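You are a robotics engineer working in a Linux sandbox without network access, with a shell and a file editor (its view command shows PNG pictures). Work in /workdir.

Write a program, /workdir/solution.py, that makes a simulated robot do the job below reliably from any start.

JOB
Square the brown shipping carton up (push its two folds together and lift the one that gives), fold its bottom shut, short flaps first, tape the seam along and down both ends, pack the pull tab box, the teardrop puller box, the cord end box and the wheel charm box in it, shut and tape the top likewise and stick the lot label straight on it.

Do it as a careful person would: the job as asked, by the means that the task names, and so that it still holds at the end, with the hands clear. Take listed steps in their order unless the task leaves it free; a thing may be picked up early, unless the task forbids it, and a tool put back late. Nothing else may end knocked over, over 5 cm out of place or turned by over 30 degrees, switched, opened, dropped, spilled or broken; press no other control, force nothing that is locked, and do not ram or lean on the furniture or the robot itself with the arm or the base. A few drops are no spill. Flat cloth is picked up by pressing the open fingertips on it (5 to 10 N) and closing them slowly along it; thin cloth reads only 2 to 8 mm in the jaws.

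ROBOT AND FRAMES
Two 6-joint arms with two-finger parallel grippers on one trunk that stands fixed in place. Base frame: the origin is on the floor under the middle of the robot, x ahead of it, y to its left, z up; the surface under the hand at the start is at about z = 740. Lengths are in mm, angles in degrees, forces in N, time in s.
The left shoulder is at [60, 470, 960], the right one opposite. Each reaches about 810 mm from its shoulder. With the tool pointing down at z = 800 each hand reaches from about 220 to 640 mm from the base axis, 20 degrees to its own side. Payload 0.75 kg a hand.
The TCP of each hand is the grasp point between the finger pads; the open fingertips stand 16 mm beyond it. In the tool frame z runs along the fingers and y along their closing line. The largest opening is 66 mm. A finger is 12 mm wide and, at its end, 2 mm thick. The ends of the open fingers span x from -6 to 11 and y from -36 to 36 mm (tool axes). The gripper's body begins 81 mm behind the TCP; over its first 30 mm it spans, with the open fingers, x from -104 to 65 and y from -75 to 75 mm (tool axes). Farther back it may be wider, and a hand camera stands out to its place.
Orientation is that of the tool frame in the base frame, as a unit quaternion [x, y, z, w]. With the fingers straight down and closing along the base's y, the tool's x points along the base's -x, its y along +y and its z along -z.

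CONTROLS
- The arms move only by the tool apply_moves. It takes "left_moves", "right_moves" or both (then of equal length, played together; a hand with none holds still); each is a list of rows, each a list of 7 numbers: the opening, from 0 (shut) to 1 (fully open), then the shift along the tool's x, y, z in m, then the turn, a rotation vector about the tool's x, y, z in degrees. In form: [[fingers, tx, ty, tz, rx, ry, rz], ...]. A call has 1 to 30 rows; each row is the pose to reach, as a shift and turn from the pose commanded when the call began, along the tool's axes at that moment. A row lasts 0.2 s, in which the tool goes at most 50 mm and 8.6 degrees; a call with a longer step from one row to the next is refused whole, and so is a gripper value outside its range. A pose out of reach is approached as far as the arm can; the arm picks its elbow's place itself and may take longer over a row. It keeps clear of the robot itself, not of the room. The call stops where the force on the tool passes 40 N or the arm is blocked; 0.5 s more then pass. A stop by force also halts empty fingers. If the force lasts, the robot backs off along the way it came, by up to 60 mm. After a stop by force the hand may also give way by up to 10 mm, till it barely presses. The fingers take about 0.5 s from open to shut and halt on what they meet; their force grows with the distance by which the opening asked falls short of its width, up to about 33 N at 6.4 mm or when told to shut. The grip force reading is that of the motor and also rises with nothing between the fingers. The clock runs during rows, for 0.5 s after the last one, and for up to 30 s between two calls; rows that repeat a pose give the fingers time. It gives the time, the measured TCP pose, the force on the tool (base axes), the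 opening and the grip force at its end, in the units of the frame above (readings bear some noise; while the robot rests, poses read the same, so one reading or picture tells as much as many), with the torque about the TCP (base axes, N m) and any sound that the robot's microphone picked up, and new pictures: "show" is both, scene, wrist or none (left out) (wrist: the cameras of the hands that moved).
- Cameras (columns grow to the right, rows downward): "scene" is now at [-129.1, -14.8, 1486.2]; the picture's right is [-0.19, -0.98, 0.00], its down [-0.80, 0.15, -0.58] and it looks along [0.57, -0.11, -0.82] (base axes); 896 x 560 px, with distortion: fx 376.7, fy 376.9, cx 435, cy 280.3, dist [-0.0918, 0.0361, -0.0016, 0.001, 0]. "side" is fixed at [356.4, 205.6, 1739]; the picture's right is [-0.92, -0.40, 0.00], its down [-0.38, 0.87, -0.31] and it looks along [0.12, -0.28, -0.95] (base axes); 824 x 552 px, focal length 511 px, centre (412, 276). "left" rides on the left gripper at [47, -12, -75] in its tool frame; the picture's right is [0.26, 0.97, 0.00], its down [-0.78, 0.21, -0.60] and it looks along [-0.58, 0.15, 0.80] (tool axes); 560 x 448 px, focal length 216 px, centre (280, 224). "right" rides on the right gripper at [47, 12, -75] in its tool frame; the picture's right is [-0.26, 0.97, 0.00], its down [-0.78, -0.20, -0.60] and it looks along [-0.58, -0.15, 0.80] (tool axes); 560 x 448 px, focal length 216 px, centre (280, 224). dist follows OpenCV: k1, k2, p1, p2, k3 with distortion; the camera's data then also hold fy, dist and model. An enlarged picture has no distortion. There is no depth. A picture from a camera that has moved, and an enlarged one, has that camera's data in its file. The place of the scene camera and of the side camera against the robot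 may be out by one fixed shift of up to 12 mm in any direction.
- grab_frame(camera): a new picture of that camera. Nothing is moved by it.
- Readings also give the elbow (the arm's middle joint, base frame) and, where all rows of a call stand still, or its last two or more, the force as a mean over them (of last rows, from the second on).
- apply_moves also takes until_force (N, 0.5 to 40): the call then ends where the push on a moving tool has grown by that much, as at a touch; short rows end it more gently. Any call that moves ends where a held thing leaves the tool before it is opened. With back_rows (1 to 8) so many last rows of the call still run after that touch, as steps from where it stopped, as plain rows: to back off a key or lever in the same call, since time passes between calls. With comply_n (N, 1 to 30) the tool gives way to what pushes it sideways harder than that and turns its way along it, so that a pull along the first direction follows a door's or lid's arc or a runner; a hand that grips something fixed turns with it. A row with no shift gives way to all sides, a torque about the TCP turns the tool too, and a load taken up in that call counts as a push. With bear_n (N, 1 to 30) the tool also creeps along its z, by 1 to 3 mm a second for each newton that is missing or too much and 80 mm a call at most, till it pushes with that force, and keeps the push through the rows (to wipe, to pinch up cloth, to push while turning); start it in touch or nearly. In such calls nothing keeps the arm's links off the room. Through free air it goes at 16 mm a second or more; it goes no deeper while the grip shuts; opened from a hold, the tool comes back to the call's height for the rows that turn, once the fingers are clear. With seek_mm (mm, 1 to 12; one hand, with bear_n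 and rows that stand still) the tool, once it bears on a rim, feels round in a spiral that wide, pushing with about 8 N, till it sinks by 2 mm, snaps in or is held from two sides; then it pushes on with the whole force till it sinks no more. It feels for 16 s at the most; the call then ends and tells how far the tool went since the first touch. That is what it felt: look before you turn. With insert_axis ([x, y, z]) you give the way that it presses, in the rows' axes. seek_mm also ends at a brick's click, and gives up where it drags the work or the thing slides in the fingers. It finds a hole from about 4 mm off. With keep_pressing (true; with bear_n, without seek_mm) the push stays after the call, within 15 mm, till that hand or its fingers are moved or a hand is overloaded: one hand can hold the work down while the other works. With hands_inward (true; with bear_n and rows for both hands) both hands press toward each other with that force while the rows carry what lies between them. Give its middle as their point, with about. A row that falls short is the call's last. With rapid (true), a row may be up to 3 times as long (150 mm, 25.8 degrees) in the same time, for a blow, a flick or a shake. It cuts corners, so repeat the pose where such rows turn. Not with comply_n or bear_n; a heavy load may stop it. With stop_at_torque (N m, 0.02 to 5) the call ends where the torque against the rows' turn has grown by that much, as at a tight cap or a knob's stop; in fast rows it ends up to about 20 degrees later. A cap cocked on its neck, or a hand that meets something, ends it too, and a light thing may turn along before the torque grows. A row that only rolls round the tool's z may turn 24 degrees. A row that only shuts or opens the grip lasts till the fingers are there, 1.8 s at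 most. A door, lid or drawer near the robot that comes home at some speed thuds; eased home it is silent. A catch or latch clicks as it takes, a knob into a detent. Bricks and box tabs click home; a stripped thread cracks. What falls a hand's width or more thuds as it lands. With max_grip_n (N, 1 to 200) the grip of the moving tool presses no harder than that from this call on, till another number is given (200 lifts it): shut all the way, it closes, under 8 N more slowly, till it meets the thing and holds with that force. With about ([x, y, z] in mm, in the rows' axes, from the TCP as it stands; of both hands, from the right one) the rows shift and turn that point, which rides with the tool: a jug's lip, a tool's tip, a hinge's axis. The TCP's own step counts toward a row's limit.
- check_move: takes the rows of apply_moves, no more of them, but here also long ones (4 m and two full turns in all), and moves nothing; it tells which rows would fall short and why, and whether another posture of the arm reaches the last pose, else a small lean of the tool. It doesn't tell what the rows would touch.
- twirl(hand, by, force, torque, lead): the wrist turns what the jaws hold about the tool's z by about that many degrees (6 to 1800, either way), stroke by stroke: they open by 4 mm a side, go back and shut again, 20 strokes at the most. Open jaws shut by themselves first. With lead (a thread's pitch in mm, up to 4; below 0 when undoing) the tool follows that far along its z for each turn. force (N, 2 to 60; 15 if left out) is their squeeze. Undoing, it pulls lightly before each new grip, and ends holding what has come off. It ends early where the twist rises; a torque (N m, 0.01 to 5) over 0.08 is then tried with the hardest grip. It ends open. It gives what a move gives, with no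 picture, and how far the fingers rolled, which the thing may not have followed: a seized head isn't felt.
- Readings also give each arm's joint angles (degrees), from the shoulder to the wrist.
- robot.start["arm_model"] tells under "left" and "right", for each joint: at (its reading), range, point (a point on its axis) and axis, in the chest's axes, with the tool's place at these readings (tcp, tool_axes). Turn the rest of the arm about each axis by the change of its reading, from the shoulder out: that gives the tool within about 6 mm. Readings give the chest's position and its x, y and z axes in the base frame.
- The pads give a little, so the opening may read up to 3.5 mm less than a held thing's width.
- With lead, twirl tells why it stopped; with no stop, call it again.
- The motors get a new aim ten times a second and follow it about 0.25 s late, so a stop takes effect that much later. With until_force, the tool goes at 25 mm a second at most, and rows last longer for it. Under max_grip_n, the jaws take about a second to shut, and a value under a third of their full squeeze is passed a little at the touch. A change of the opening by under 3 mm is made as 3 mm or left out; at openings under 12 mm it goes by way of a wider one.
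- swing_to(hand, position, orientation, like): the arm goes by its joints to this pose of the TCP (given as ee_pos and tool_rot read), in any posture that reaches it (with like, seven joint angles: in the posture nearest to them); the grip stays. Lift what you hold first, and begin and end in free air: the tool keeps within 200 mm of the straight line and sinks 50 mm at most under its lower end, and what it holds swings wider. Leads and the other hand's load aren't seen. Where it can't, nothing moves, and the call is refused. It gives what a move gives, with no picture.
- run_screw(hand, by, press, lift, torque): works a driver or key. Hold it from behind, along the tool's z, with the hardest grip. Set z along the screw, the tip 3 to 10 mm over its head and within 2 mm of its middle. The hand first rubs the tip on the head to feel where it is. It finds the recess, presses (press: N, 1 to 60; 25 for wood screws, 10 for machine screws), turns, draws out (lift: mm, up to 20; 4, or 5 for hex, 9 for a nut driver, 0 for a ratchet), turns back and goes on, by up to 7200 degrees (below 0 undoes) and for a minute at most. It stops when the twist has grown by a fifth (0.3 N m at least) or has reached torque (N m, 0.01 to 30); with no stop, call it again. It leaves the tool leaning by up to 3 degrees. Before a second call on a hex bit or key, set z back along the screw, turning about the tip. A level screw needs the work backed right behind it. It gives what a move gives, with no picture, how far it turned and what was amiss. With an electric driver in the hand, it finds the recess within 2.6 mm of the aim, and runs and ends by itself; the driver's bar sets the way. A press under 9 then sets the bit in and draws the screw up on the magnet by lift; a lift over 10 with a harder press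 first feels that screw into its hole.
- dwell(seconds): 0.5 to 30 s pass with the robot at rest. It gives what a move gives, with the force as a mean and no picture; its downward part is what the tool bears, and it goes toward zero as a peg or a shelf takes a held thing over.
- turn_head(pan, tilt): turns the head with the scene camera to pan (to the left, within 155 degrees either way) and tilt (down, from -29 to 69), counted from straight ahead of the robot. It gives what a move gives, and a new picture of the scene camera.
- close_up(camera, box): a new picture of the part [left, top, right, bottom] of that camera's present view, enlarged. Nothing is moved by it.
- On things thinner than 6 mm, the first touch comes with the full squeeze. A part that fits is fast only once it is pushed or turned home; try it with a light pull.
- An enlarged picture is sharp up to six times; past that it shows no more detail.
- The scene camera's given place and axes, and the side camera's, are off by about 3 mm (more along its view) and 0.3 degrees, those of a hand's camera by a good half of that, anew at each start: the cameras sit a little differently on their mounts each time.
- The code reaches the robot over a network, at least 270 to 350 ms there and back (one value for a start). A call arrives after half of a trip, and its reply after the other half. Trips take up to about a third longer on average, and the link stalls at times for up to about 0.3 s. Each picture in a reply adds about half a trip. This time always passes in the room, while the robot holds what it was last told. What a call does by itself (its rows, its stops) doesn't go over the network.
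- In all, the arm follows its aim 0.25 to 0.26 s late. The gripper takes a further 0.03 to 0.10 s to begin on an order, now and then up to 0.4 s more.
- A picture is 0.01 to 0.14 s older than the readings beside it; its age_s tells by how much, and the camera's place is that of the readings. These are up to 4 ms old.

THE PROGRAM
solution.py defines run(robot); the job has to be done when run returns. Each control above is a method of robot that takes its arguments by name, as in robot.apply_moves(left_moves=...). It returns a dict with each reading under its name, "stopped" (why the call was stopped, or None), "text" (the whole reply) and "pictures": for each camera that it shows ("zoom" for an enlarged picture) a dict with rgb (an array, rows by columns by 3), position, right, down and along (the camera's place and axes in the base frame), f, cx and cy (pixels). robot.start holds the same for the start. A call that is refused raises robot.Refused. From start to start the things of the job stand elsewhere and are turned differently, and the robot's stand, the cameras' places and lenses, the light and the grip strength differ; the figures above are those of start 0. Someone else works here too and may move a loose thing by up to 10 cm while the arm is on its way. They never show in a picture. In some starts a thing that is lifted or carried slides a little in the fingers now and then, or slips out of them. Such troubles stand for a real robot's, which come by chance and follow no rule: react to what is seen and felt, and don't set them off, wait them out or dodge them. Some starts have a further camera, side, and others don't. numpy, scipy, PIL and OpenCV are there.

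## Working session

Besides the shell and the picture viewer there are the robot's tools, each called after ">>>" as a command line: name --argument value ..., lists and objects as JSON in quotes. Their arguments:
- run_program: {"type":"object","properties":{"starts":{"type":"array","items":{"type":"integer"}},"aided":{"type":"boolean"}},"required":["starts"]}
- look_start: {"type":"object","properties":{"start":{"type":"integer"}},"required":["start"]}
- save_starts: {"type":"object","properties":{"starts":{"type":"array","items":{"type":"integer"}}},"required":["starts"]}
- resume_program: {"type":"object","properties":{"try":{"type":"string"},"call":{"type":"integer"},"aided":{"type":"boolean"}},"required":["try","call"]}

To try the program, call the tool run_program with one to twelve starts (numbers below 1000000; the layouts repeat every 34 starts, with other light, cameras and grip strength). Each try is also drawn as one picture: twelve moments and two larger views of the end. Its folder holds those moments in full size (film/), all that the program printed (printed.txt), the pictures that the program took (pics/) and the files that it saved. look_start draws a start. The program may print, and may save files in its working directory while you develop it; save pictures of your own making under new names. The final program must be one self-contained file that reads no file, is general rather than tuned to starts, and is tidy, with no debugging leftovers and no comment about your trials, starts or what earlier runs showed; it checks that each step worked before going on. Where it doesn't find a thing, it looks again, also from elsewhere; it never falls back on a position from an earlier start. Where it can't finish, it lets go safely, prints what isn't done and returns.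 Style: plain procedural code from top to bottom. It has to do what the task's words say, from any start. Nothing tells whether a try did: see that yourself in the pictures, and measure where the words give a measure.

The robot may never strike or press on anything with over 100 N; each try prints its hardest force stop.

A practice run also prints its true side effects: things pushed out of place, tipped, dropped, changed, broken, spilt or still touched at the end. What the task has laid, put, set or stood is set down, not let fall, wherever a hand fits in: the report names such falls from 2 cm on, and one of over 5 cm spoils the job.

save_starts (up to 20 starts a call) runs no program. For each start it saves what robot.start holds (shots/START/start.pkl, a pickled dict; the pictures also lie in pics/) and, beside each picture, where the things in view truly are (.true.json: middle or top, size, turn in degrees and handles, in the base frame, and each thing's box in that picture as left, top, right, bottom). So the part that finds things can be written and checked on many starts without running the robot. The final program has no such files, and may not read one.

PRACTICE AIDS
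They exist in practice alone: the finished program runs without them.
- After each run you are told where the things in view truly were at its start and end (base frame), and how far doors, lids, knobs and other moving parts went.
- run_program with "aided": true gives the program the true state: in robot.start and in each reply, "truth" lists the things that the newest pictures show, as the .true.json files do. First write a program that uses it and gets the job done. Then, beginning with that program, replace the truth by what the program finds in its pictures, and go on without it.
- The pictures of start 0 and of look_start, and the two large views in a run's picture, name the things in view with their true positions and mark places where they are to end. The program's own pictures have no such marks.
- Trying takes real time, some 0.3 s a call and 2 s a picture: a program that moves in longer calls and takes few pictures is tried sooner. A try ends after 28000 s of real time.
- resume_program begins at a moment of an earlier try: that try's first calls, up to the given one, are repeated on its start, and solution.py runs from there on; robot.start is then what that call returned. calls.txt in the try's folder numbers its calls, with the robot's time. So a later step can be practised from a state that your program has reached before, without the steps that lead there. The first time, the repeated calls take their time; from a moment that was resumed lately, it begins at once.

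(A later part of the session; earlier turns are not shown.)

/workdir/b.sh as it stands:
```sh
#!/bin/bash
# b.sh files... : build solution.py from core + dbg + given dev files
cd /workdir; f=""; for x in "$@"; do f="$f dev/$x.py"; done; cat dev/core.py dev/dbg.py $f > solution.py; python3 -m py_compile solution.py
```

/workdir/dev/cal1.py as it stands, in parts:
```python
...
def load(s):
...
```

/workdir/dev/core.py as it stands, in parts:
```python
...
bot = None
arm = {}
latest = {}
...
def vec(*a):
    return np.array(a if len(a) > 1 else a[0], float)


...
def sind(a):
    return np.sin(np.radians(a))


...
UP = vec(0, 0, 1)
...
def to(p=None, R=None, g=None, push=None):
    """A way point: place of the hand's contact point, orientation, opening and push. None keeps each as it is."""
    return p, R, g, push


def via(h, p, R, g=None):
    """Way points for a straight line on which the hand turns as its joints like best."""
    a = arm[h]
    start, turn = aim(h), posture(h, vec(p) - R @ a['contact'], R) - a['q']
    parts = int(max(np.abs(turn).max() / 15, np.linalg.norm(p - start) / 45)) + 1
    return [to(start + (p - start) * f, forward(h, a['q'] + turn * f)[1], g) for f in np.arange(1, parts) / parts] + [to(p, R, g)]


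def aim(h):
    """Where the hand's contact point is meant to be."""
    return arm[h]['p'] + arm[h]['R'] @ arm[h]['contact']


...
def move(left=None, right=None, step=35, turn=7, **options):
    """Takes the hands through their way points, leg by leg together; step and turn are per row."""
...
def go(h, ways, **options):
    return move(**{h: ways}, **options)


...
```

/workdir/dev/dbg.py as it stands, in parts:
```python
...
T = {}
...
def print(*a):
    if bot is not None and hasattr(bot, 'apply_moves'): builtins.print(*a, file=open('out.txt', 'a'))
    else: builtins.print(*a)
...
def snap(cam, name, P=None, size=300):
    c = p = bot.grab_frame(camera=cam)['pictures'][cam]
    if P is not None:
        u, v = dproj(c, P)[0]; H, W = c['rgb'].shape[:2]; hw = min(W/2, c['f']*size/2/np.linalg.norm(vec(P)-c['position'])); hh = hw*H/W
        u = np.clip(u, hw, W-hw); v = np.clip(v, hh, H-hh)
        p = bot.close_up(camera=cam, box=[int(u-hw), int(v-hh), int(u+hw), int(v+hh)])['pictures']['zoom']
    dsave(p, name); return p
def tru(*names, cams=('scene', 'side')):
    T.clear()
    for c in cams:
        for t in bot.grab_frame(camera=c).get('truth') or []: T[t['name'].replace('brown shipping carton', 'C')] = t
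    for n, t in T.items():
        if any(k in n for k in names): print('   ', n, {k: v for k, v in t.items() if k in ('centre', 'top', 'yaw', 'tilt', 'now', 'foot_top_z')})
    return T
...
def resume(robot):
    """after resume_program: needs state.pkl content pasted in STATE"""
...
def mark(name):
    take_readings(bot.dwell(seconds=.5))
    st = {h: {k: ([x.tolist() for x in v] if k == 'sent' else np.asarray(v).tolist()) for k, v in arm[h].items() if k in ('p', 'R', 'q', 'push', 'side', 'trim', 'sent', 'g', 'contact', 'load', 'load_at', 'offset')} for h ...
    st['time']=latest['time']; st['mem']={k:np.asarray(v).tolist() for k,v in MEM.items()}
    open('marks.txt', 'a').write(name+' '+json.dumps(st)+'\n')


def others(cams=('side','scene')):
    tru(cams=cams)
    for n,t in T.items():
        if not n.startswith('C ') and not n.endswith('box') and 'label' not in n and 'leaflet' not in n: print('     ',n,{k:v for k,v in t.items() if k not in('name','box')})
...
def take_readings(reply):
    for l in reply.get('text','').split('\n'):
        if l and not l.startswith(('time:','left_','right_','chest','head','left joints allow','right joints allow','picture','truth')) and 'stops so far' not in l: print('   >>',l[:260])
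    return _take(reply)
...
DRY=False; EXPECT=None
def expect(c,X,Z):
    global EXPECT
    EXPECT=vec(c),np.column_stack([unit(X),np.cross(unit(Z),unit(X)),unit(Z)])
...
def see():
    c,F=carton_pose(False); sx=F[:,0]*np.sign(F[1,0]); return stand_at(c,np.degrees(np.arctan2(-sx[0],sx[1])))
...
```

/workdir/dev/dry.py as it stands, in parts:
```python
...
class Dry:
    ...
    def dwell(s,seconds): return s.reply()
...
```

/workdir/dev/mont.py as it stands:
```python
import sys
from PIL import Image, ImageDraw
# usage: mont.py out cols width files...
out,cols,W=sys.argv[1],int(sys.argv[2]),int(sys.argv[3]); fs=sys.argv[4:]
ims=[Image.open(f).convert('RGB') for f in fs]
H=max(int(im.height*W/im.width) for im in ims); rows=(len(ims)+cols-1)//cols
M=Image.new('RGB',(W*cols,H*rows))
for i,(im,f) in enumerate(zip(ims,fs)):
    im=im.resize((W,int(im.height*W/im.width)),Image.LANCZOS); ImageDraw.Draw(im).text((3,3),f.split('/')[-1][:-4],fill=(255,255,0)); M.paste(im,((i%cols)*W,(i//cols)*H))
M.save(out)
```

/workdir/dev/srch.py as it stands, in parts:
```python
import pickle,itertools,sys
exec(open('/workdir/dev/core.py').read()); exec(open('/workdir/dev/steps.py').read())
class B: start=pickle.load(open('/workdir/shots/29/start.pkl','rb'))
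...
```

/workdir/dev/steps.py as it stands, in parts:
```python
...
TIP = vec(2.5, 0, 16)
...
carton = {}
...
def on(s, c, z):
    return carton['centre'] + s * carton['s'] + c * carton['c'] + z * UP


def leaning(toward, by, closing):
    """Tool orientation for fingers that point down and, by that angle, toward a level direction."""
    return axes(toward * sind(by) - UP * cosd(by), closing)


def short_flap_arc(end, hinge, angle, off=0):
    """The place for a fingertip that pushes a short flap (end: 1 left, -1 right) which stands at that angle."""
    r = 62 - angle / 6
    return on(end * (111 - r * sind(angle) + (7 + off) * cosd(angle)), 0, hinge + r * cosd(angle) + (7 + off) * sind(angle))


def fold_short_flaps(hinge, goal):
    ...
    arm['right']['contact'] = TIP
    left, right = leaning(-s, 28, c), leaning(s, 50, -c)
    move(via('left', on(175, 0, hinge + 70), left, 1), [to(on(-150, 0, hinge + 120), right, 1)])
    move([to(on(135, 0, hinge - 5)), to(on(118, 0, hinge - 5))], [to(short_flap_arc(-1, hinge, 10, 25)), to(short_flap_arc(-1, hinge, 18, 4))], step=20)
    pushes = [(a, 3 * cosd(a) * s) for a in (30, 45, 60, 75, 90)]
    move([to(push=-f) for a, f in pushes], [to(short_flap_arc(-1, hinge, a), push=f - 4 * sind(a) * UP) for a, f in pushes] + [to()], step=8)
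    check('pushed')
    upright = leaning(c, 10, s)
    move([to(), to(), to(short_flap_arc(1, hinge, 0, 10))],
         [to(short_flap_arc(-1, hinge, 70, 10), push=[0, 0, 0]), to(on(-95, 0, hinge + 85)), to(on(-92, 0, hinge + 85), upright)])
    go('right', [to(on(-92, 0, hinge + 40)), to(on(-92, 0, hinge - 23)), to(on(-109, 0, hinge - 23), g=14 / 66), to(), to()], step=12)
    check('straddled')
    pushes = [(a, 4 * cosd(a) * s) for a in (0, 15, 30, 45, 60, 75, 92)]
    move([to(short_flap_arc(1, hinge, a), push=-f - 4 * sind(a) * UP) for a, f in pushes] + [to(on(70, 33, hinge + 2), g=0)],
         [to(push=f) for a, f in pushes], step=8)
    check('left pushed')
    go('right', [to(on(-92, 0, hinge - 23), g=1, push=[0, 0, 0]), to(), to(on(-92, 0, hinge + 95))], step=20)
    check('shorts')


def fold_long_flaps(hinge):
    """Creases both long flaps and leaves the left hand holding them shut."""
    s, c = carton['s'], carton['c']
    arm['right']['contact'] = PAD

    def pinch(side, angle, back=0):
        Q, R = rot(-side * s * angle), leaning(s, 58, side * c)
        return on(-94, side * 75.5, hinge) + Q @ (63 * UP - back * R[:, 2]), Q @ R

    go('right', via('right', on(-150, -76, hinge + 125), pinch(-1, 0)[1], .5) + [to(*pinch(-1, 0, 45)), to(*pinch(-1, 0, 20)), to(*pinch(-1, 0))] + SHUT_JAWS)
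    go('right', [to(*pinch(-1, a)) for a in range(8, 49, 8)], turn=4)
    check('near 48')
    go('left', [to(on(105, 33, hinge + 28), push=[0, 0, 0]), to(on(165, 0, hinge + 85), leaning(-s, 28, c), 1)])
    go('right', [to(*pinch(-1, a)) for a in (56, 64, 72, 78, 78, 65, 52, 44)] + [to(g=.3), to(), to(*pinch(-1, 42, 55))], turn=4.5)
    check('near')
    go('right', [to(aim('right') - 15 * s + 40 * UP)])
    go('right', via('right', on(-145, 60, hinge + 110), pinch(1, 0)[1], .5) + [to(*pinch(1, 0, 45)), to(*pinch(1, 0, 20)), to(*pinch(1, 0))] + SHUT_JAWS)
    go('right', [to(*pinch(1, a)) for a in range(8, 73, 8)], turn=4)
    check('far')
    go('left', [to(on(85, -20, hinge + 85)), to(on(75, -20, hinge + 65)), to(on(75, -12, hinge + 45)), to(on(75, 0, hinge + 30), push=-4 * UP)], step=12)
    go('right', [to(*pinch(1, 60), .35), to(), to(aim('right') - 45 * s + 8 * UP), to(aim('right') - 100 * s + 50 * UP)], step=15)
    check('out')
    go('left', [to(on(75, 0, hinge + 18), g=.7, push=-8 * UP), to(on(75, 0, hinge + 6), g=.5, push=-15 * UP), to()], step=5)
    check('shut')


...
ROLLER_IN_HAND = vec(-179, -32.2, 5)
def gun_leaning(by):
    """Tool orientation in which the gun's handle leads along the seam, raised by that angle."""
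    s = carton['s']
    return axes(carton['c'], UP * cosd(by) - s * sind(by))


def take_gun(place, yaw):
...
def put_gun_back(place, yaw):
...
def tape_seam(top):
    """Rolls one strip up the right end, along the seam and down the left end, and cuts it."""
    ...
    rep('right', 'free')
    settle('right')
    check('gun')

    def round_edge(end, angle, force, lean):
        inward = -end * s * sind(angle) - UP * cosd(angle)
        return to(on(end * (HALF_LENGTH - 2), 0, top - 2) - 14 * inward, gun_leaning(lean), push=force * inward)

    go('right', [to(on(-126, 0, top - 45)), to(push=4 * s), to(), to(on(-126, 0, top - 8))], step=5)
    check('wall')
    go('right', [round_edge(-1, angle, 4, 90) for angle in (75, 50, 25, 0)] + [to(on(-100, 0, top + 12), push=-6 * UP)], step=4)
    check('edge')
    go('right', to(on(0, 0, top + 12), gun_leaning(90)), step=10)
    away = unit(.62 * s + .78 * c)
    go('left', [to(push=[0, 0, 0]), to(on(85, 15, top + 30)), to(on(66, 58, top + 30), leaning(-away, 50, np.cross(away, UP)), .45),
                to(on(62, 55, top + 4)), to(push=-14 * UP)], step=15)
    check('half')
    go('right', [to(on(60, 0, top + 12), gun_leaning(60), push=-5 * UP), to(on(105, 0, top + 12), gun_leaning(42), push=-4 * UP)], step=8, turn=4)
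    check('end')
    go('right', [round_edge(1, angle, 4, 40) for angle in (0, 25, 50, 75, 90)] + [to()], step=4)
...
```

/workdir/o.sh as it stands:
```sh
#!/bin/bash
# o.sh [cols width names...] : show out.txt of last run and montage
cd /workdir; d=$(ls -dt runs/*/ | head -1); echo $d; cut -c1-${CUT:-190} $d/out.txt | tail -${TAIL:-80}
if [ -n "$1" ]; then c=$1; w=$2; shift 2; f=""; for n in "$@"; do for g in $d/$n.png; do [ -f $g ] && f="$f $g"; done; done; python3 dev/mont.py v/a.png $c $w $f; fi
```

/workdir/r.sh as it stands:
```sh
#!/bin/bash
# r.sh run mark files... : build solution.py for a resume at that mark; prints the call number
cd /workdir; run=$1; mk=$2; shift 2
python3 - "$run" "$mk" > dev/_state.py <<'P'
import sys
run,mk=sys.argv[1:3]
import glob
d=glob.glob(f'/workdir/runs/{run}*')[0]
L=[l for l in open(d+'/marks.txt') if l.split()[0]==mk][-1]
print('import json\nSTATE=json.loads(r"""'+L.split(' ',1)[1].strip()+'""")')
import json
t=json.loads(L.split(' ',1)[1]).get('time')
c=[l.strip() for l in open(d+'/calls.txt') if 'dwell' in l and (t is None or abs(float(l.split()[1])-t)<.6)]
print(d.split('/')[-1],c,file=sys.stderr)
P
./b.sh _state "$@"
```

```bash
cd /workdir; CUT=200 ./o.sh
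```

```text
runs/045_start29/
creased   t=175 d [  2.   10.5 861.1] yaw -3.5 tilt 0 lw=93 rbf=14 rw=93 | L [ 2.1 -0.8 -3.9] R [-0.6 -1.9 -0.1] 
pushed    t=187 d [ -4.    7.4 861.6] yaw -1.5 tilt 0 lw=92 rbf=103 rw=92 | L [-2.4  0.4  0.7] R [-2.6 -2.8 -7.1] 
straddled t=196 d [  2.5  -1.1 865.1] yaw 0.8 tilt 2 fbf=-3 lw=89 rbf=149 rw=89 | L [0.1 0.5 1.9] R [5.3 2.9 6.8] 
left pushed t=202 d [  1.8  -1.1 861. ] yaw 0.2 tilt 0 bbf=-3 fbf=-4 lbf=92 lw=92 rbf=150 rw=92 | L [ -4.6 -13.    5.8] R [5.4 0.3 6.3] 
shorts    t=205 d [  3.9   1.3 863.1] yaw -1.2 tilt 2 btf=9 lbf=96 lw=92 rbf=89 rw=92 | L [-3.4 -7.2  4. ] R [1.6 1.  2.9] 
near 48   t=217 d [  4.6   5.8 862.1] yaw -0.6 tilt 2 btf=11 fbf=44 lbf=100 lw=90 rbf=89 rw=90 | L [-2.2 -4.3 -0.4] R [-0.2  1.8  4. ] 
near      t=225 d [  8.2   1.7 861.2] yaw 1.7 tilt 0 fbf=34 lbf=82 lw=92 rbf=89 rw=92 | L [-0.4 -2.  -1.6] R [-1.2  0.7  0.7] 
far       t=242 d [  9.5  -4.2 861.3] yaw -0.5 tilt 0 bbf=71 fbf=27 lbf=88 lw=88 rbf=89 rw=88 | L [ 1.1 -2.6 -0.6] R [-2.9  2.   2. ] 
out       t=249 d [  9.7  -4.5 861.2] yaw -0.6 tilt 0 bbf=67 fbf=64 lbf=89 lw=88 rbf=89 rw=88 | L [-0.5 -5.6 -1.2] R [-0.5  0.3 -0.6] 
shut      t=252 d [ 11.1  -2.2 861.9] yaw -0.6 tilt 0 bbf=90 fbf=90 lbf=90 lw=88 rbf=90 rw=88 | L [ 1.6 -3.3  2.3] R [-0.5  0.1  1. ] 
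free t=279 r aim [ 428.9 -220.6  864. ] err [-0.9  1.   1.4] rot [-0.  -0.3  0.4] F [0.6 1.3 2. ] w 21.7
gun       t=283 d [ 12.3  -2.7 862.3] yaw -0.8 tilt 1 bbf=90 fbf=90 lbf=90 lw=88 rbf=90 | L [ 3.1 -3.3  2.2] R [ 0.5 -0.1 -0.7] roller [-153.2    3.3  860.4] a 90
wall      t=290 d [ 12.4  -2.7 862.3] yaw -0.7 tilt 1 bbf=90 fbf=90 lbf=90 lw=88 rbf=90 | L [ 3.4 -3.3  2.2] R [13.2 -2.1 -0.2] roller [-124.1    2.5  899.1] a 92
edge      t=295 d [ 12.4  -2.6 862.5] yaw -0.8 tilt 1 bbf=90 fbf=90 lbf=90 lw=88 rbf=90 | L [ 3.5 -3.4  2.2] R [-11.9  -6.5 -14.3] roller [-124.6   -2.5  903.4] a 87
   >> heard: rip
half      t=304 d [ 61.3  47.4 861.1] yaw -16.0 tilt 0 bbf=90 btf=3 fbf=53 lbf=90 lw=87 rbf=90 rw=87 | L [3.4 1.9 2.5] R [-18.3  -5.4 -16.7] roller [-118.8  -49.9  895.2] a 75
   >> heard: snap
end       t=311 d [ 61.8  48.2 861.1] yaw -16.1 tilt 0 bbf=90 btf=3 fbf=20 lbf=91 lw=88 rbf=94 rw=88 | L [4.4 3.1 2.4] R [-22.    5.4  -4.3] roller [ -6.5 -21.3 927.4] a 33
edge2     t=315 d [ 61.8  48.2 861.1] yaw -16.1 tilt 0 bbf=90 btf=3 fbf=12 lbf=91 lw=88 rbf=94 rw=88 | L [4.5 3.2 2.2] R [-37.9  19.2  19.7] roller [  6.7 -28.7 932.4] a 28
wall2     t=320 d [ 62.1  48.3 861.1] yaw -15.9 tilt 0 bbf=90 btf=3 fbf=16 lbf=91 lw=88 rbf=94 rw=88 | L [4.4 3.3 2.2] R [-34.7  17.5  57.1] roller [ -3.6 -21.9 951. ] a 14
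cut       t=324 d [ 62.1  48.3 861.1] yaw -15.9 tilt 0 bbf=90 btf=3 fbf=17 lbf=91 lw=88 rbf=94 rw=88 | L [4.4 3.4 2.1] R [-25.7  13.7  46.4] roller [ -2.  -18.3 934.9] a 26
cut       t=327 d [ 62.   48.5 861.1] yaw -15.9 tilt 0 bbf=90 btf=3 fbf=26 lbf=91 lw=88 rbf=94 rw=88 | L [4.5 3.5 2.1] R [-30.5  15.9  41.2] roller [ -8.9 -10.8 921.5] a 37
cut       t=331 d [ 62.   48.6 861.1] yaw -15.8 tilt 0 bbf=91 btf=3 fbf=26 lbf=92 lw=88 rbf=96 rw=88 | L [4.4 3.7 2. ] R [-28.3  12.9  42. ] roller [ -7.5 -10.8 916.2] a 46
taped     t=338 d [102.6  82.6 869.1] yaw 16.6 tilt 6 bbf=40 fbf=6 lbf=84 lw=88 rbf=89 | L [-1.2  3.   0.5] R [-3.9  6.9  3.3] roller [ 43.  -57.9 949.7] a 74
      C {'centre': [391.0, 20.0, 861.0], 'size': [220.0, 91.0, 4.0], 'yaw': -52.0, 'tilt': 90, 'foot_top_z': [816.0, 907.0]}
      red tape gun {'centre': [523.0, -493.0, 769.0], 'size': [307.0, 125.0, 58.0], 'yaw': 7.0, 'tilt': 0, 'foot_top_z': [740.0, 798.0], 'handles': [[432.0, -521.0, 769.0]]}
```

```bash
cd /workdir; python3 - <<'E'
s=open('dev/steps.py').read()
s=s.replace("""    move([to(short_flap_arc(1, hinge, a), push=-f - 4 * sind(a) * UP) for a, f in pushes] + [to(on(70, 33, hinge + 2), g=0)],""","""    move([to(short_flap_arc(1, hinge, a) + 20 * c, push=-f - 3 * sind(a) * UP) for a, f in pushes] + [to()],""")
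s=s.replace("move([to(), to(), to(short_flap_arc(1, hinge, 0, 10))],","move([to(push=[0, 0, 0]), to(aim('left') + 15 * s, g=0), to(short_flap_arc(1, hinge, 0, 10) + 20 * c)],")
s=s.replace("to(on(105, 33, hinge + 28), push","to(on(100, 20, hinge + 28), push")
s=s.replace("""    go('right', [round_edge(-1, angle, 4, 90) for angle in (75, 50, 25, 0)] + [to(on(-100, 0, top + 12), push=-6 * UP)], step=4)
""","""    go('right', [to(on(-125, 0, top + 4), push=3 * s), to(on(-119, 0, top + 13), push=1.5 * s), to(on(-108, 0, top + 14), push=[0, 0, 0]), to(),
                 to(on(-106, 0, top + 12), push=-6 * UP), to()], step=4)
""")
s=s.replace("to(push=4 * s), to(), to(on(-126, 0, top - 8))","to(push=5 * s), to(), to(on(-126, 0, top - 6))")
open('dev/steps.py','w').write(s)
E
cat > dev/e24.py <<'E'
MARKS=('gun','half','taped')
def run(robot):
    resume(robot); expect([374,-77,861],[-.35,.94,0],-UP); see()
    take_gun(vec(507,-491,769),7)
    tape_seam(909)
    put_gun_back(vec(507,-491,769),7)
    snap('side','d0',on(0,0,900),400); others(); mark('back')
    s,c=carton['s'],carton['c']; arm['right']['contact']=TIP
    move(via('left',on(190,0,850),leaning(-s,25,-c),1),via('right',on(-190,0,850),leaning(s,35,c),1))
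    snap('left','d1',on(114,0,880),160); snap('right','d2',on(-114,0,880),160)
E
./r.sh 045 shut steps e24; python3 dev/dry.py | cut -c1-120
```

```text
dry done045_start29 ['125 254.3 s dwell']
```

>>> resume_program --try "045_start29" --call 125 --aided true

```text
start 29: the program crashed; ended at 279 s after 11 calls; force stops 0; side effects: lot carton back bottom is still touched; lot carton front bottom is still touched; picture: runs/046_start29/film.png
truly, at the start (base frame, mm): pull tab box middle [355.0, 142.0, 757.0], turned -127.0 degrees; brown shipping carton inside top [474.0, -34.0, 818.0], turned -92.0 degrees; teardrop puller box middle [342.0, 263.0, 757.0], turned 54.0 degrees; cord end box middle [557.0, 146.0, 757.0], turned -133.0 degrees; wheel charm box middle [495.0, 263.0, 757.0], turned 129.0 degrees; lot label middle [654.0, 215.0, 815.0], turned -90.0 degrees; brown shipping carton left bottom flap middle [435.0, 2.0, 748.0], turned to 0.0 degrees (shut 90.0, open 0.0); brown shipping carton front bottom flap middle [430.0, -33.0, 742.0], turned to 0.0 degrees (shut 90.0, open 0.0); brown shipping carton back bottom flap middle [425.0, -182.0, 751.0], turned to 0.0 degrees (shut 90.0, open 0.0); brown shipping carton right bottom flap middle [428.0, -218.0, 744.0], turned to -0.0 degrees (shut 90.0, open 0.0); brown shipping carton left wall middle [515.0, 0.0, 748.0], turned to 2.0 degrees (shut 90.0, open 0.0); brown shipping carton back wall middle [509.0, -185.0, 751.0], turned to 178.0 degrees (shut 90.0, open 0.0); brown shipping carton left top flap middle [595.0, -3.0, 748.0], turned to 0.0 degrees (shut 90.0, open 0.0); label feeder middle [680.0, 215.0, 777.0], turned -90.0 degrees; brown shipping carton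 front top flap middle [597.0, -38.0, 742.0], turned to 0.0 degrees (shut 90.0, open 0.0)
truly, at the end (base frame, mm): brown shipping carton middle [300.0, -103.0, 862.0], turned -69.0 degrees; pull tab box middle [355.0, 142.0, 757.0], turned -127.0 degrees; brown shipping carton inside top [371.0, -75.0, 902.0], turned -69.0 degrees; teardrop puller box middle [342.0, 263.0, 757.0], turned 54.0 degrees; cord end box middle [561.0, 175.0, 757.0], turned -135.0 degrees; wheel charm box middle [495.0, 263.0, 757.0], turned 129.0 degrees; lot label middle [654.0, 215.0, 815.0], turned -90.0 degrees; brown shipping carton left bottom flap middle [345.0, -9.0, 903.0], turned to 89.7 degrees (shut 90.0, open 0.0); brown shipping carton front bottom flap middle [335.0, -89.0, 908.0], turned to 89.8 degrees (shut 90.0, open 0.0); brown shipping carton left wall middle [332.0, 26.0, 861.0], turned to 88.0 degrees (shut 90.0, open 0.0); brown shipping carton back bottom flap middle [409.0, -66.0, 908.0], turned to 89.6 degrees (shut 90.0, open 0.0); brown shipping carton back wall middle [445.0, -53.0, 862.0], turned to 92.0 degrees (shut 90.0, open 0.0); brown shipping carton right bottom flap middle [400.0, -146.0, 905.0], turned to 89.7 degrees (shut 90.0, open 0.0); brown shipping carton left top flap middle [333.0, 25.0, 781.0], turned to 1.1 degrees (shut 90.0, open 0.0); brown shipping carton front top flap middle [301.0, -104.0, 778.0], turned to -0.1 degrees (shut 90.0, open 0.0); brown shipping carton right wall middle [413.0, -182.0, 863.0], turned to 88.0 degrees (shut 90.0, open 0.0)
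truly, parts that move: brown shipping carton left bottom flap turns from 90 (shut) to 0 (open) degrees: 0 at the start, -1.1 to 100.3 on the way, 89.7 at the end; brown shipping carton front bottom flap turns from 90 (shut) to 0 (open) degrees: 0 at the start, -4 to 90.3 on the way, 89.8 at the end; brown shipping carton back bottom flap turns from 90 (shut) to 0 (open) degrees: 0 at the start, -2.6 to 90.3 on the way, 89.6 at the end; brown shipping carton right bottom flap turns from 90 (shut) to 0 (open) degrees: -0 at the start, -0.5 to 149.7 on the way, 89.7 at the end; brown shipping carton left wall turns from 90 (shut) to 0 (open) degrees: 2 at the start, 2 to 93.1 on the way, 88 at the end; brown shipping carton back wall turns from 90 (shut) to 0 (open) degrees: 178 at the start, 86.9 to 178 on the way, 92 at the end; brown shipping carton left top flap turns from 90 (shut) to 0 (open) degrees: 0 at the start, 0 to 1.3 on the way, 1.1 at the end; brown shipping carton front top flap turns from 90 (shut) to 0 (open) degrees: 0 at the start, -0.6 to 1.2 on the way, -0.1 at the end
Traceback (most recent call last):
  File "solution.py", line 646, in run
    tape_seam(909)
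    ~~~~~~~~~^^^^^
  File "solution.py", line 608, in tape_seam
    go('right', [to(on(-150, 0, top - 10)), to(on(-142, 0, top - 45))])
    ~~^^^^^^^^^^^^^^^^^^^^^^^^^^^^^^^^^^^^^^^^^^^^^^^^^^^^^^^^^^^^^^^^^
  File "solution.py", line 278, in go
    return move(**{h: ways}, **options)
  File "solution.py", line 274, in move
    return send(rows, **options)
  File "solution.py", line 454, in send
    raise GiveUp('stopped')
<run_path>.GiveUp: stopped
```

```bash
cd /workdir; CUT=200 ./o.sh 3 520 'd?'
```

```text
runs/046_start29/
   >> stopped in row 4 (right hand): the held thing left the tool; the commanded pose is now the measured one
stopped: stopped in row 4 (right hand): the held thing left the tool; the commanded pose is now the measured one
abort t=279 l aim [347.3 -16.8 916.3] err [0. 0. 0.] rot [ 0.  0. -0.] F [ 2.4 -3.1  2.5] w 31.9 J [ 57.6  25.9  82.7   7.2  44.5 -16.2]
abort t=279 r aim [ 426.4 -210.8  877.5] err [0. 0. 0.] rot [-0.  0. -0.] F [ 0.9  0.2 -0.5] w 0.0 J [  40.8   -5.9  141.  -153.5   49.5  -19.3]
Traceback (most recent call last):
  File "/workdir/dev/mont.py", line 6, in <module>
    H=max(int(im.height*W/im.width) for im in ims); rows=(len(ims)+cols-1)//cols
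ValueError: max() iterable argument is empty
```

View /workdir/v/a.png

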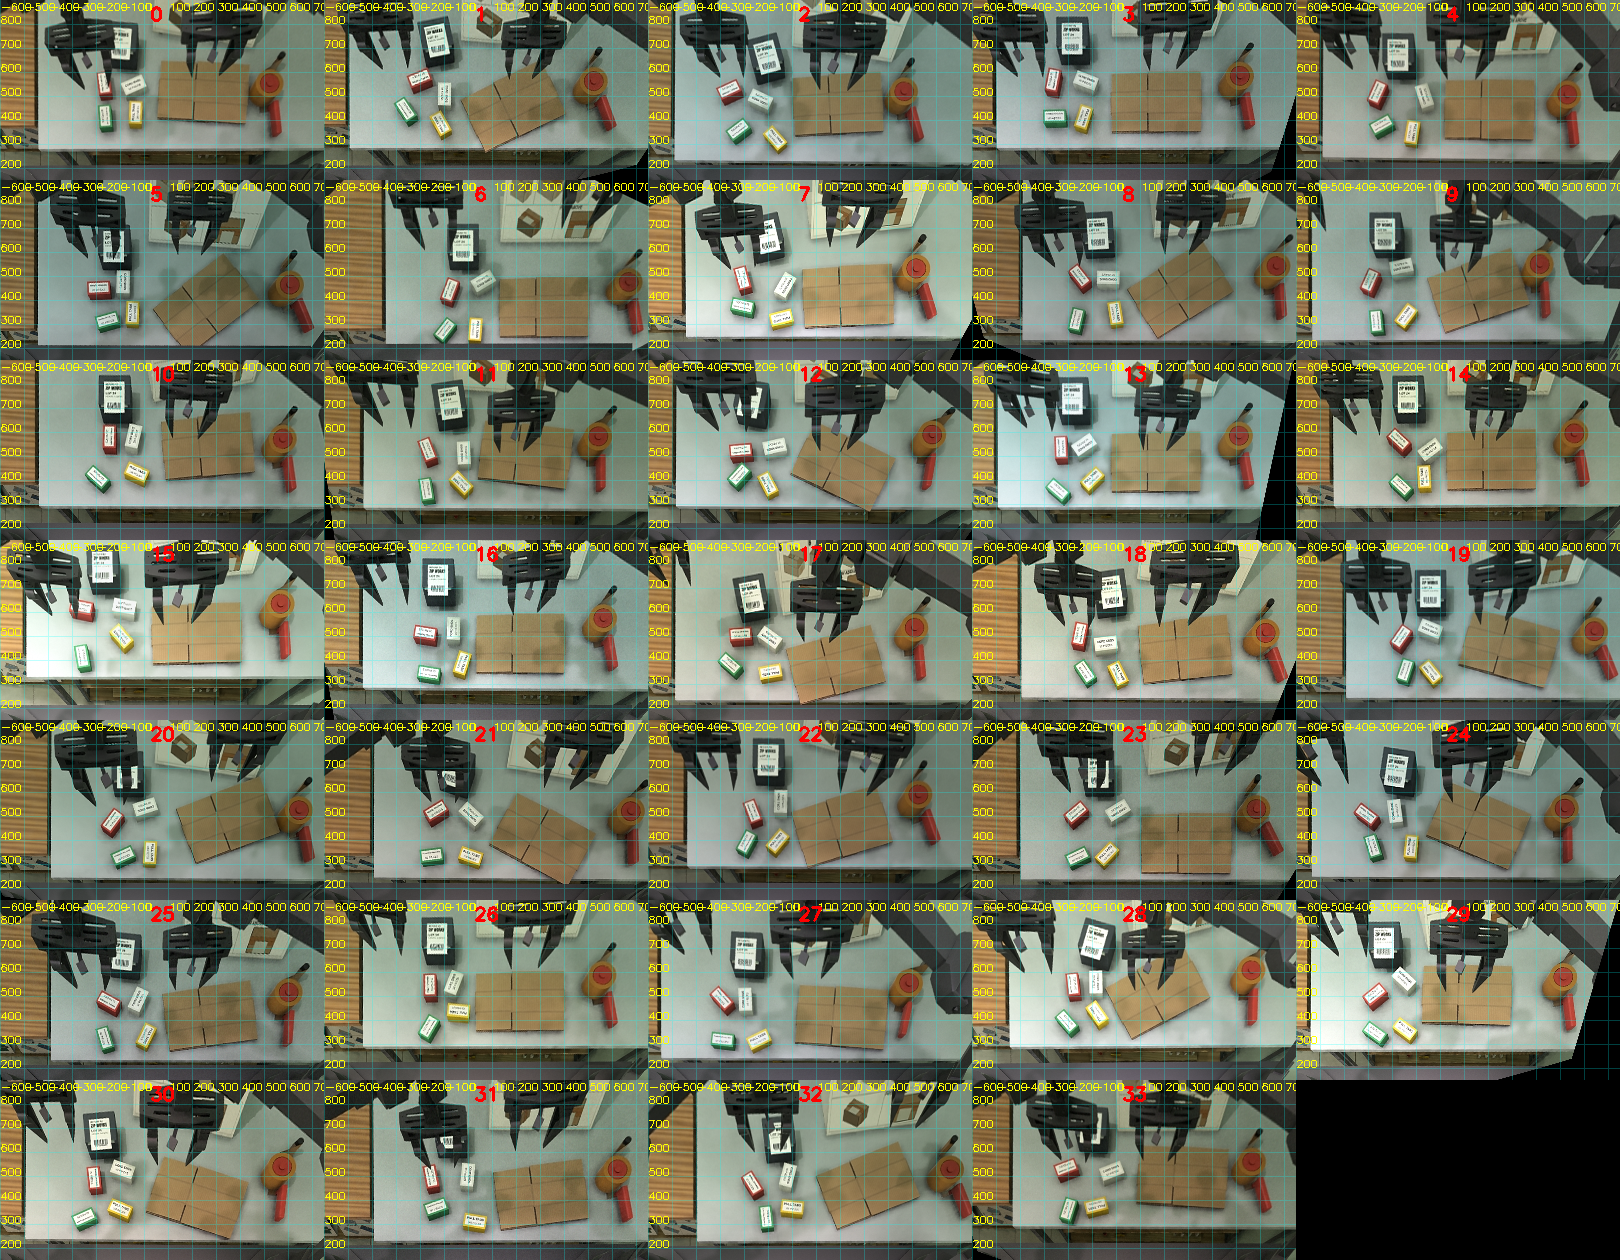

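```bash
cd /workdir; sed -i 's|^if \[ -n "\$1" \]; then|rm -f v/a.png; if [ -n "$1" ]; then|' o.sh; cat runs/046_start29/printed.txt | tail -5; tail -12 runs/046_start29/calls.txt; ls runs/046_start29/film; python3 dev/mont.py v/a.png 3 520 $(ls runs/046_start29/film/* | tail -6)
```

```text
  File "solution.py", line 274, in move
    return send(rows, **options)
  File "solution.py", line 454, in send
    raise GiveUp('stopped')
<run_path>.GiveUp: stopped
125 254.3 s dwell
126 254.6 s grab_frame
127 255.0 s grab_frame
128 259.5 s apply_moves
129 260.7 s apply_moves
130 261.9 s apply_moves
131 263.1 s apply_moves
132 266.2 s apply_moves
133 268.5 s apply_moves
134 270.2 s apply_moves
135 277.2 s apply_moves
136 279.2 s apply_moves
00_159s.png
01_168s.png
02_182s.png
03_192s.png
04_205s.png
05_217s.png
06_217s.png
07_234s.png
08_249s.png
09_255s.png
10_268s.png
11_279s.png
```

View /workdir/v/a.png

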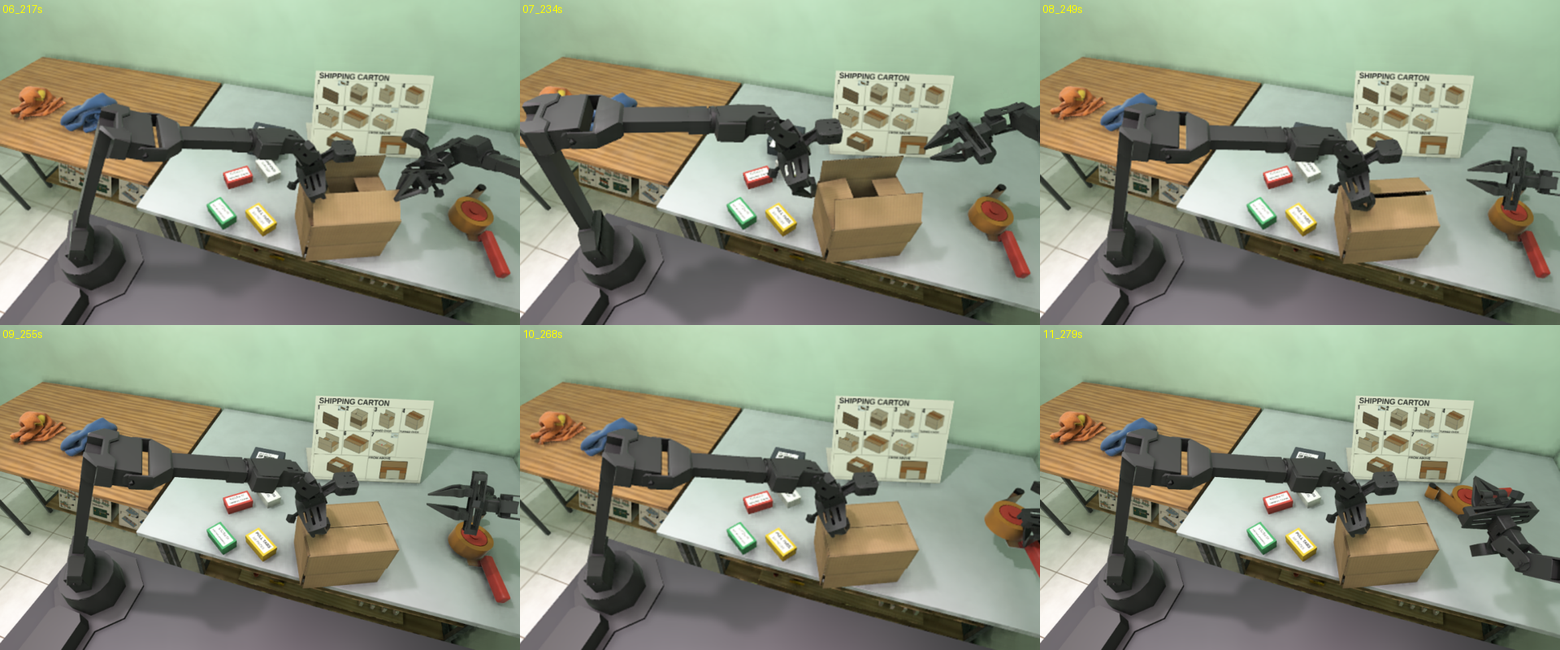

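```bash
cd /workdir; cat > dev/e25.py <<'E'
def inhand(tag):
    if DRY: return
    a=arm['right']; tru(cams=('scene',))
    if 'red tape gun' not in T: print(tag,'not seen',a['width']); return
    g=T['red tape gun']; print(tag,f"t={latest['time']:.1f}",'centre',a['facing'].T@(vec(g['centre'])-a['at']),'handle',a['facing'].T@(vec(g['handles'][0])-a['at']),'w',a['width'],'f',latest['right_gripper_force'])
def run(robot):
    resume(robot); expect([374,-77,861],[-.35,.94,0],-UP); see()
    take_gun(vec(507,-491,769),7); inhand('up')
    top=909; w=via('right', on(-190, -10, top + 215), gun_leaning(90))
    for i in range(0,len(w),2): go('right',w[i:i+2]); inhand(i)
    arm['right']['contact'] = ROLLER_IN_HAND
    go('right', [to(on(-150, 0, top - 10)), to(on(-142, 0, top - 45))]); inhand('down')
    for k in range(3):
        go('right',[to(on(-160,0,top+40)),to(on(-160,0,top-45))]); inhand('bob')
E
./r.sh 045 shut steps e25; python3 dev/dry.py | cut -c1-120
```

```text
dry done045_start29 ['125 254.3 s dwell']
```

>>> resume_program --try "045_start29" --call 125 --aided true

```text
start 29: the program ran to its end; ended at 293 s after 28 calls; force stops 0; side effects: lot carton back bottom is still touched; lot carton front bottom is still touched; tape gun is still touched; picture: runs/047_start29/film.png
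truly, at the start (base frame, mm): pull tab box middle [355.0, 142.0, 757.0], turned -127.0 degrees; brown shipping carton inside top [474.0, -34.0, 818.0], turned -92.0 degrees; teardrop puller box middle [342.0, 263.0, 757.0], turned 54.0 degrees; cord end box middle [557.0, 146.0, 757.0], turned -133.0 degrees; wheel charm box middle [495.0, 263.0, 757.0], turned 129.0 degrees; lot label middle [654.0, 215.0, 815.0], turned -90.0 degrees; brown shipping carton left bottom flap middle [435.0, 2.0, 748.0], turned to 0.0 degrees (shut 90.0, open 0.0); brown shipping carton front bottom flap middle [430.0, -33.0, 742.0], turned to 0.0 degrees (shut 90.0, open 0.0); brown shipping carton back bottom flap middle [425.0, -182.0, 751.0], turned to 0.0 degrees (shut 90.0, open 0.0); brown shipping carton right bottom flap middle [428.0, -218.0, 744.0], turned to -0.0 degrees (shut 90.0, open 0.0); brown shipping carton left wall middle [515.0, 0.0, 748.0], turned to 2.0 degrees (shut 90.0, open 0.0); brown shipping carton back wall middle [509.0, -185.0, 751.0], turned to 178.0 degrees (shut 90.0, open 0.0); brown shipping carton left top flap middle [595.0, -3.0, 748.0], turned to 0.0 degrees (shut 90.0, open 0.0); label feeder middle [680.0, 215.0, 777.0], turned -90.0 degrees; brown shipping carton front top flap middle [597.0, -38.0, 742.0], turned to 0.0 degrees (shut 90.0, open 0.0)
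truly, at the end (base frame, mm): brown shipping carton middle [299.0, -103.0, 862.0], turned -69.0 degrees; pull tab box middle [355.0, 142.0, 757.0], turned -127.0 degrees; brown shipping carton inside top [370.0, -75.0, 902.0], turned -69.0 degrees; teardrop puller box middle [342.0, 263.0, 757.0], turned 54.0 degrees; cord end box middle [561.0, 175.0, 757.0], turned -135.0 degrees; wheel charm box middle [495.0, 263.0, 757.0], turned 129.0 degrees; lot label middle [654.0, 215.0, 815.0], turned -90.0 degrees; brown shipping carton left bottom flap middle [344.0, -8.0, 903.0], turned to 90.0 degrees (shut 90.0, open 0.0); red tape gun middle [444.0, -278.0, 1003.0], turned -17.0 degrees; brown shipping carton front bottom flap middle [334.0, -88.0, 908.0], turned to 90.3 degrees (shut 90.0, open 0.0); brown shipping carton left wall middle [332.0, 27.0, 861.0], turned to 88.0 degrees (shut 90.0, open 0.0); brown shipping carton back bottom flap middle [408.0, -65.0, 908.0], turned to 90.3 degrees (shut 90.0, open 0.0); brown shipping carton back wall middle [444.0, -52.0, 863.0], turned to 92.0 degrees (shut 90.0, open 0.0); brown shipping carton right bottom flap middle [399.0, -145.0, 906.0], turned to 90.2 degrees (shut 90.0, open 0.0); brown shipping carton left top flap middle [333.0, 25.0, 781.0], turned to 1.1 degrees (shut 90.0, open 0.0); brown shipping carton front top flap middle [300.0, -104.0, 778.0], turned to -0.2 degrees (shut 90.0, open 0.0)
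truly, parts that move: brown shipping carton left bottom flap turns from 90 (shut) to 0 (open) degrees: 0 at the start, 0 to 90 on the way, 90 at the end; brown shipping carton front bottom flap turns from 90 (shut) to 0 (open) degrees: 0 at the start, 0 to 90.3 on the way, 90.3 at the end; brown shipping carton back bottom flap turns from 90 (shut) to 0 (open) degrees: 0 at the start, 0 to 90.3 on the way, 90.3 at the end; brown shipping carton right bottom flap turns from 90 (shut) to 0 (open) degrees: -0 at the start, -0 to 90.2 on the way, 90.2 at the end; brown shipping carton left wall turns from 90 (shut) to 0 (open) degrees: 2 at the start, 2 to 88 on the way, 88 at the end; brown shipping carton back wall turns from 90 (shut) to 0 (open) degrees: 178 at the start, 92 to 178 on the way, 92 at the end; brown shipping carton left top flap turns from 90 (shut) to 0 (open) degrees: 0 at the start, 0 to 1.1 on the way, 1.1 at the end; brown shipping carton front top flap turns from 90 (shut) to 0 (open) degrees: 0 at the start, -0.2 to 0 on the way, -0.2 at the end
```

```bash
cd /workdir; CUT=200 ./o.sh
```

```text
runs/047_start29/
up t=270.2 centre [-39.5  13.8   2.1] handle [53.3 -2.6  1.6] w 21.7 f 31.8
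0 t=272.7 centre [-38.7  16.3   3.5] handle [55.1 -2.3  3.5] w 21.7 f 32.3
2 t=275.1 centre [-39.1  16.9   2.6] handle [54.6 -0.5  2.3] w 21.7 f 31.9
4 t=277.7 centre [-39.8  17.7   0.7] handle [54.3 -0.6  1.3] w 21.7 f 32.1
6 t=280.1 centre [-39.4  16.7   0.8] handle [54.1 -1.3 -0. ] w 21.7 f 31.7
8 t=282.6 centre [-38.5  16.6   1.9] handle [54.6 -1.6  0.5] w 21.7 f 32.2
down t=284.6 centre [-39.7  15.9   1.8] handle [53.4 -1.6  0.6] w 21.7 f 32.4
bob t=287.0 centre [-40.   17.6   1.3] handle [54.2 -0.5  0.4] w 21.7 f 32.0
bob t=289.5 centre [-39.7  17.4   1.7] handle [53.4 -0.9  1.7] w 21.7 f 31.9
bob t=292.1 centre [-39.2  17.7   1.9] handle [53.9 -0.7  1.4] w 21.7 f 31.5
```

```bash
cd /workdir; python3 -c "
from PIL import Image
a=Image.open('runs/046_start29/film.png'); print(a.size)
W,H=a.size
a.crop((0,int(H*.55),W,H)).save('v/a.png')"; cat runs/046_start29/printed.txt | head -20; ls runs/046_start29/pics
```

```text
(1280, 1000)
Traceback (most recent call last):
  File "solution.py", line 646, in run
    tape_seam(909)
    ~~~~~~~~~^^^^^
  File "solution.py", line 608, in tape_seam
    go('right', [to(on(-150, 0, top - 10)), to(on(-142, 0, top - 45))])
    ~~^^^^^^^^^^^^^^^^^^^^^^^^^^^^^^^^^^^^^^^^^^^^^^^^^^^^^^^^^^^^^^^^^
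  File "solution.py", line 278, in go
    return move(**{h: ways}, **options)
  File "solution.py", line 274, in move
    return send(rows, **options)
  File "solution.py", line 454, in send
    raise GiveUp('stopped')
<run_path>.GiveUp: stopped
158_scene.json
158_scene.png
159_side.json
159_side.png
```

View /workdir/v/a.png

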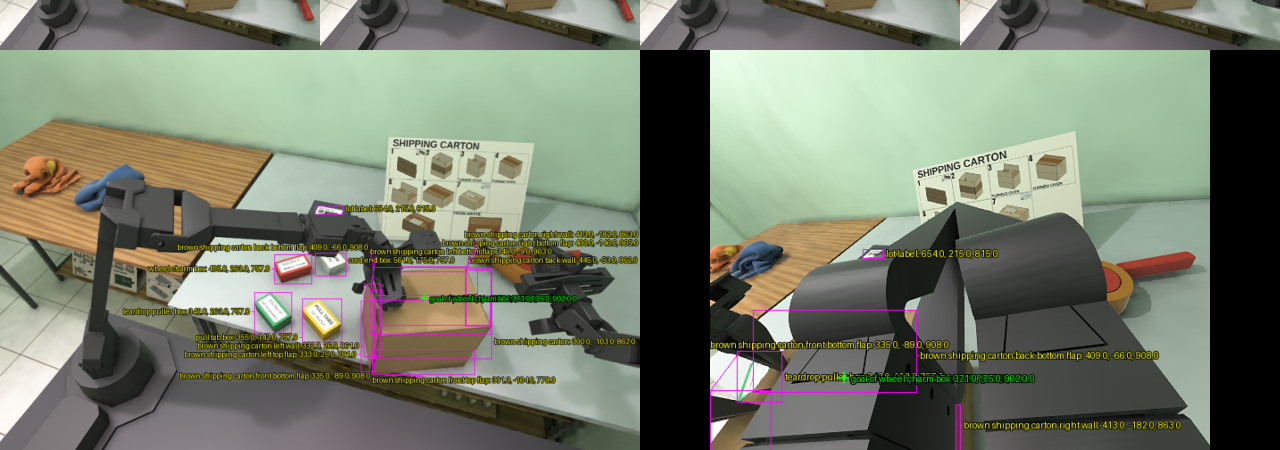

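```bash
cd /workdir; cat dev/ol.py; python3 - <<'E'
import json,numpy as np,cv2
c=json.load(open('runs/046_start29/pics/158_scene.json')); print({k:v for k,v in c.items() if k not in('truth',)})
from PIL import Image
print(Image.open('runs/046_start29/film/11_279s.png').size)
E
```

```text
import pickle,numpy as np,cv2,sys,json,glob
from PIL import Image
exec(open('/workdir/dev/core.py').read())
np.set_printoptions(precision=1,suppress=True,linewidth=200)
_s=open('/workdir/dev/dbg.py').read(); exec('def dproj'+_s.split('def dproj')[1].split('def dsave')[0])
def sheet(ims,cols,width=1400,name='/workdir/v/a.png'):
    h=max(i.shape[0] for i in ims); w=max(i.shape[1] for i in ims)
    ims=[np.pad(i,((0,h-i.shape[0]),(0,w-i.shape[1]),(0,0))) for i in ims]; ims+=[ims[0]*0]*(-len(ims)%cols)
    m=np.vstack([np.hstack(ims[i:i+cols]) for i in range(0,len(ims),cols)])
    Image.fromarray(m).resize((width,int(width*m.shape[0]/m.shape[1])),Image.LANCZOS).save(name)
{'position': [-122.6, 26.1, 1499.0], 'right': [0.2942, -0.9557, 0.0001], 'down': [-0.6871, -0.2116, -0.6951], 'along': [0.6644, 0.2045, -0.7189], 'f': 500.4, 'cx': 435.0, 'cy': 280.3, 'fy': 500.5, 'dist': [-0.0918, 0.0361, -0.0016, 0.001, 0], 'model': 'radial', 'age_s': 0.026}
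(640, 400)
```

```bash
cd /workdir; cat > dev/e26.py <<'E'
def inhand(tag):
    a=arm['right']; tru(cams=('scene','side'))
    if 'red tape gun' not in T: print(tag,'not seen',a['width']); return
    g=T['red tape gun']; print(tag,f"t={latest['time']:.1f}",g['centre'],'centre',a['facing'].T@(vec(g['centre'])-a['at']),'handle',a['facing'].T@(vec(g['handles'][0])-a['at']),'w',a['width'],'f',latest['right_gripper_force'],a['angles'])
def run(robot):
    resume(robot); print(robot.start['text'][-600:]); inhand(0); snap('right','d0'); snap('scene','d1',arm['right']['at'],500)
    for k in range(3): take_readings(bot.dwell(seconds=1)); inhand(k)
E
./r.sh 045 shut steps e26
```

```text
045_start29 ['125 254.3 s dwell']
```

>>> resume_program --try "046_start29" --call 135 --aided true

```text
start 29: the program ran to its end; ended at 288 s after 14 calls; force stops 0; side effects: lot carton back bottom is still touched; lot carton front bottom is still touched; tape gun is still touched; picture: runs/048_start29/film.png
truly, at the start (base frame, mm): pull tab box middle [355.0, 142.0, 757.0], turned -127.0 degrees; brown shipping carton inside top [474.0, -34.0, 818.0], turned -92.0 degrees; teardrop puller box middle [342.0, 263.0, 757.0], turned 54.0 degrees; cord end box middle [557.0, 146.0, 757.0], turned -133.0 degrees; wheel charm box middle [495.0, 263.0, 757.0], turned 129.0 degrees; lot label middle [654.0, 215.0, 815.0], turned -90.0 degrees; brown shipping carton left bottom flap middle [435.0, 2.0, 748.0], turned to 0.0 degrees (shut 90.0, open 0.0); brown shipping carton front bottom flap middle [430.0, -33.0, 742.0], turned to 0.0 degrees (shut 90.0, open 0.0); brown shipping carton back bottom flap middle [425.0, -182.0, 751.0], turned to 0.0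 degrees (shut 90.0, open 0.0); brown shipping carton right bottom flap middle [428.0, -218.0, 744.0], turned to -0.0 degrees (shut 90.0, open 0.0); brown shipping carton left wall middle [515.0, 0.0, 748.0], turned to 2.0 degrees (shut 90.0, open 0.0); brown shipping carton back wall middle [509.0, -185.0, 751.0], turned to 178.0 degrees (shut 90.0, open 0.0); brown shipping carton left top flap middle [595.0, -3.0, 748.0], turned to 0.0 degrees (shut 90.0, open 0.0); label feeder middle [680.0, 215.0, 777.0], turned -90.0 degrees; brown shipping carton front top flap middle [597.0, -38.0, 742.0], turned to 0.0 degrees (shut 90.0, open 0.0)
truly, at the end (base frame, mm): brown shipping carton middle [299.0, -103.0, 862.0], turned -69.0 degrees; pull tab box middle [355.0, 142.0, 757.0], turned -127.0 degrees; brown shipping carton inside top [370.0, -75.0, 902.0], turned -69.0 degrees; teardrop puller box middle [342.0, 263.0, 757.0], turned 54.0 degrees; cord end box middle [561.0, 175.0, 757.0], turned -135.0 degrees; wheel charm box middle [495.0, 263.0, 757.0], turned 129.0 degrees; lot label middle [654.0, 215.0, 815.0], turned -90.0 degrees; brown shipping carton left bottom flap middle [344.0, -9.0, 903.0], turned to 90.0 degrees (shut 90.0, open 0.0); red tape gun middle [440.0, -272.0, 1089.0], turned -10.0 degrees; brown shipping carton front bottom flap middle [334.0, -88.0, 908.0], turned to 90.3 degrees (shut 90.0, open 0.0); brown shipping carton left wall middle [332.0, 27.0, 861.0], turned to 88.0 degrees (shut 90.0, open 0.0); brown shipping carton back bottom flap middle [408.0, -65.0, 908.0], turned to 90.3 degrees (shut 90.0, open 0.0); brown shipping carton back wall middle [444.0, -52.0, 863.0], turned to 92.0 degrees (shut 90.0, open 0.0); brown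 shipping carton right bottom flap middle [399.0, -145.0, 905.0], turned to 90.2 degrees (shut 90.0, open 0.0); brown shipping carton left top flap middle [333.0, 25.0, 781.0], turned to 1.1 degrees (shut 90.0, open 0.0); brown shipping carton front top flap middle [300.0, -104.0, 778.0], turned to -0.1 degrees (shut 90.0, open 0.0)
truly, parts that move: brown shipping carton left bottom flap turns from 90 (shut) to 0 (open) degrees: 0 at the start, 0 to 90 on the way, 90 at the end; brown shipping carton front bottom flap turns from 90 (shut) to 0 (open) degrees: 0 at the start, 0 to 90.3 on the way, 90.3 at the end; brown shipping carton back bottom flap turns from 90 (shut) to 0 (open) degrees: 0 at the start, 0 to 90.3 on the way, 90.3 at the end; brown shipping carton right bottom flap turns from 90 (shut) to 0 (open) degrees: -0 at the start, -0 to 90.2 on the way, 90.2 at the end; brown shipping carton left wall turns from 90 (shut) to 0 (open) degrees: 2 at the start, 2 to 88 on the way, 88 at the end; brown shipping carton back wall turns from 90 (shut) to 0 (open) degrees: 178 at the start, 92 to 178 on the way, 92 at the end; brown shipping carton left top flap turns from 90 (shut) to 0 (open) degrees: 0 at the start, 0 to 1.1 on the way, 1.1 at the end; brown shipping carton front top flap turns from 90 (shut) to 0 (open) degrees: 0 at the start, -0.1 to 0 on the way, -0.1 at the end
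```

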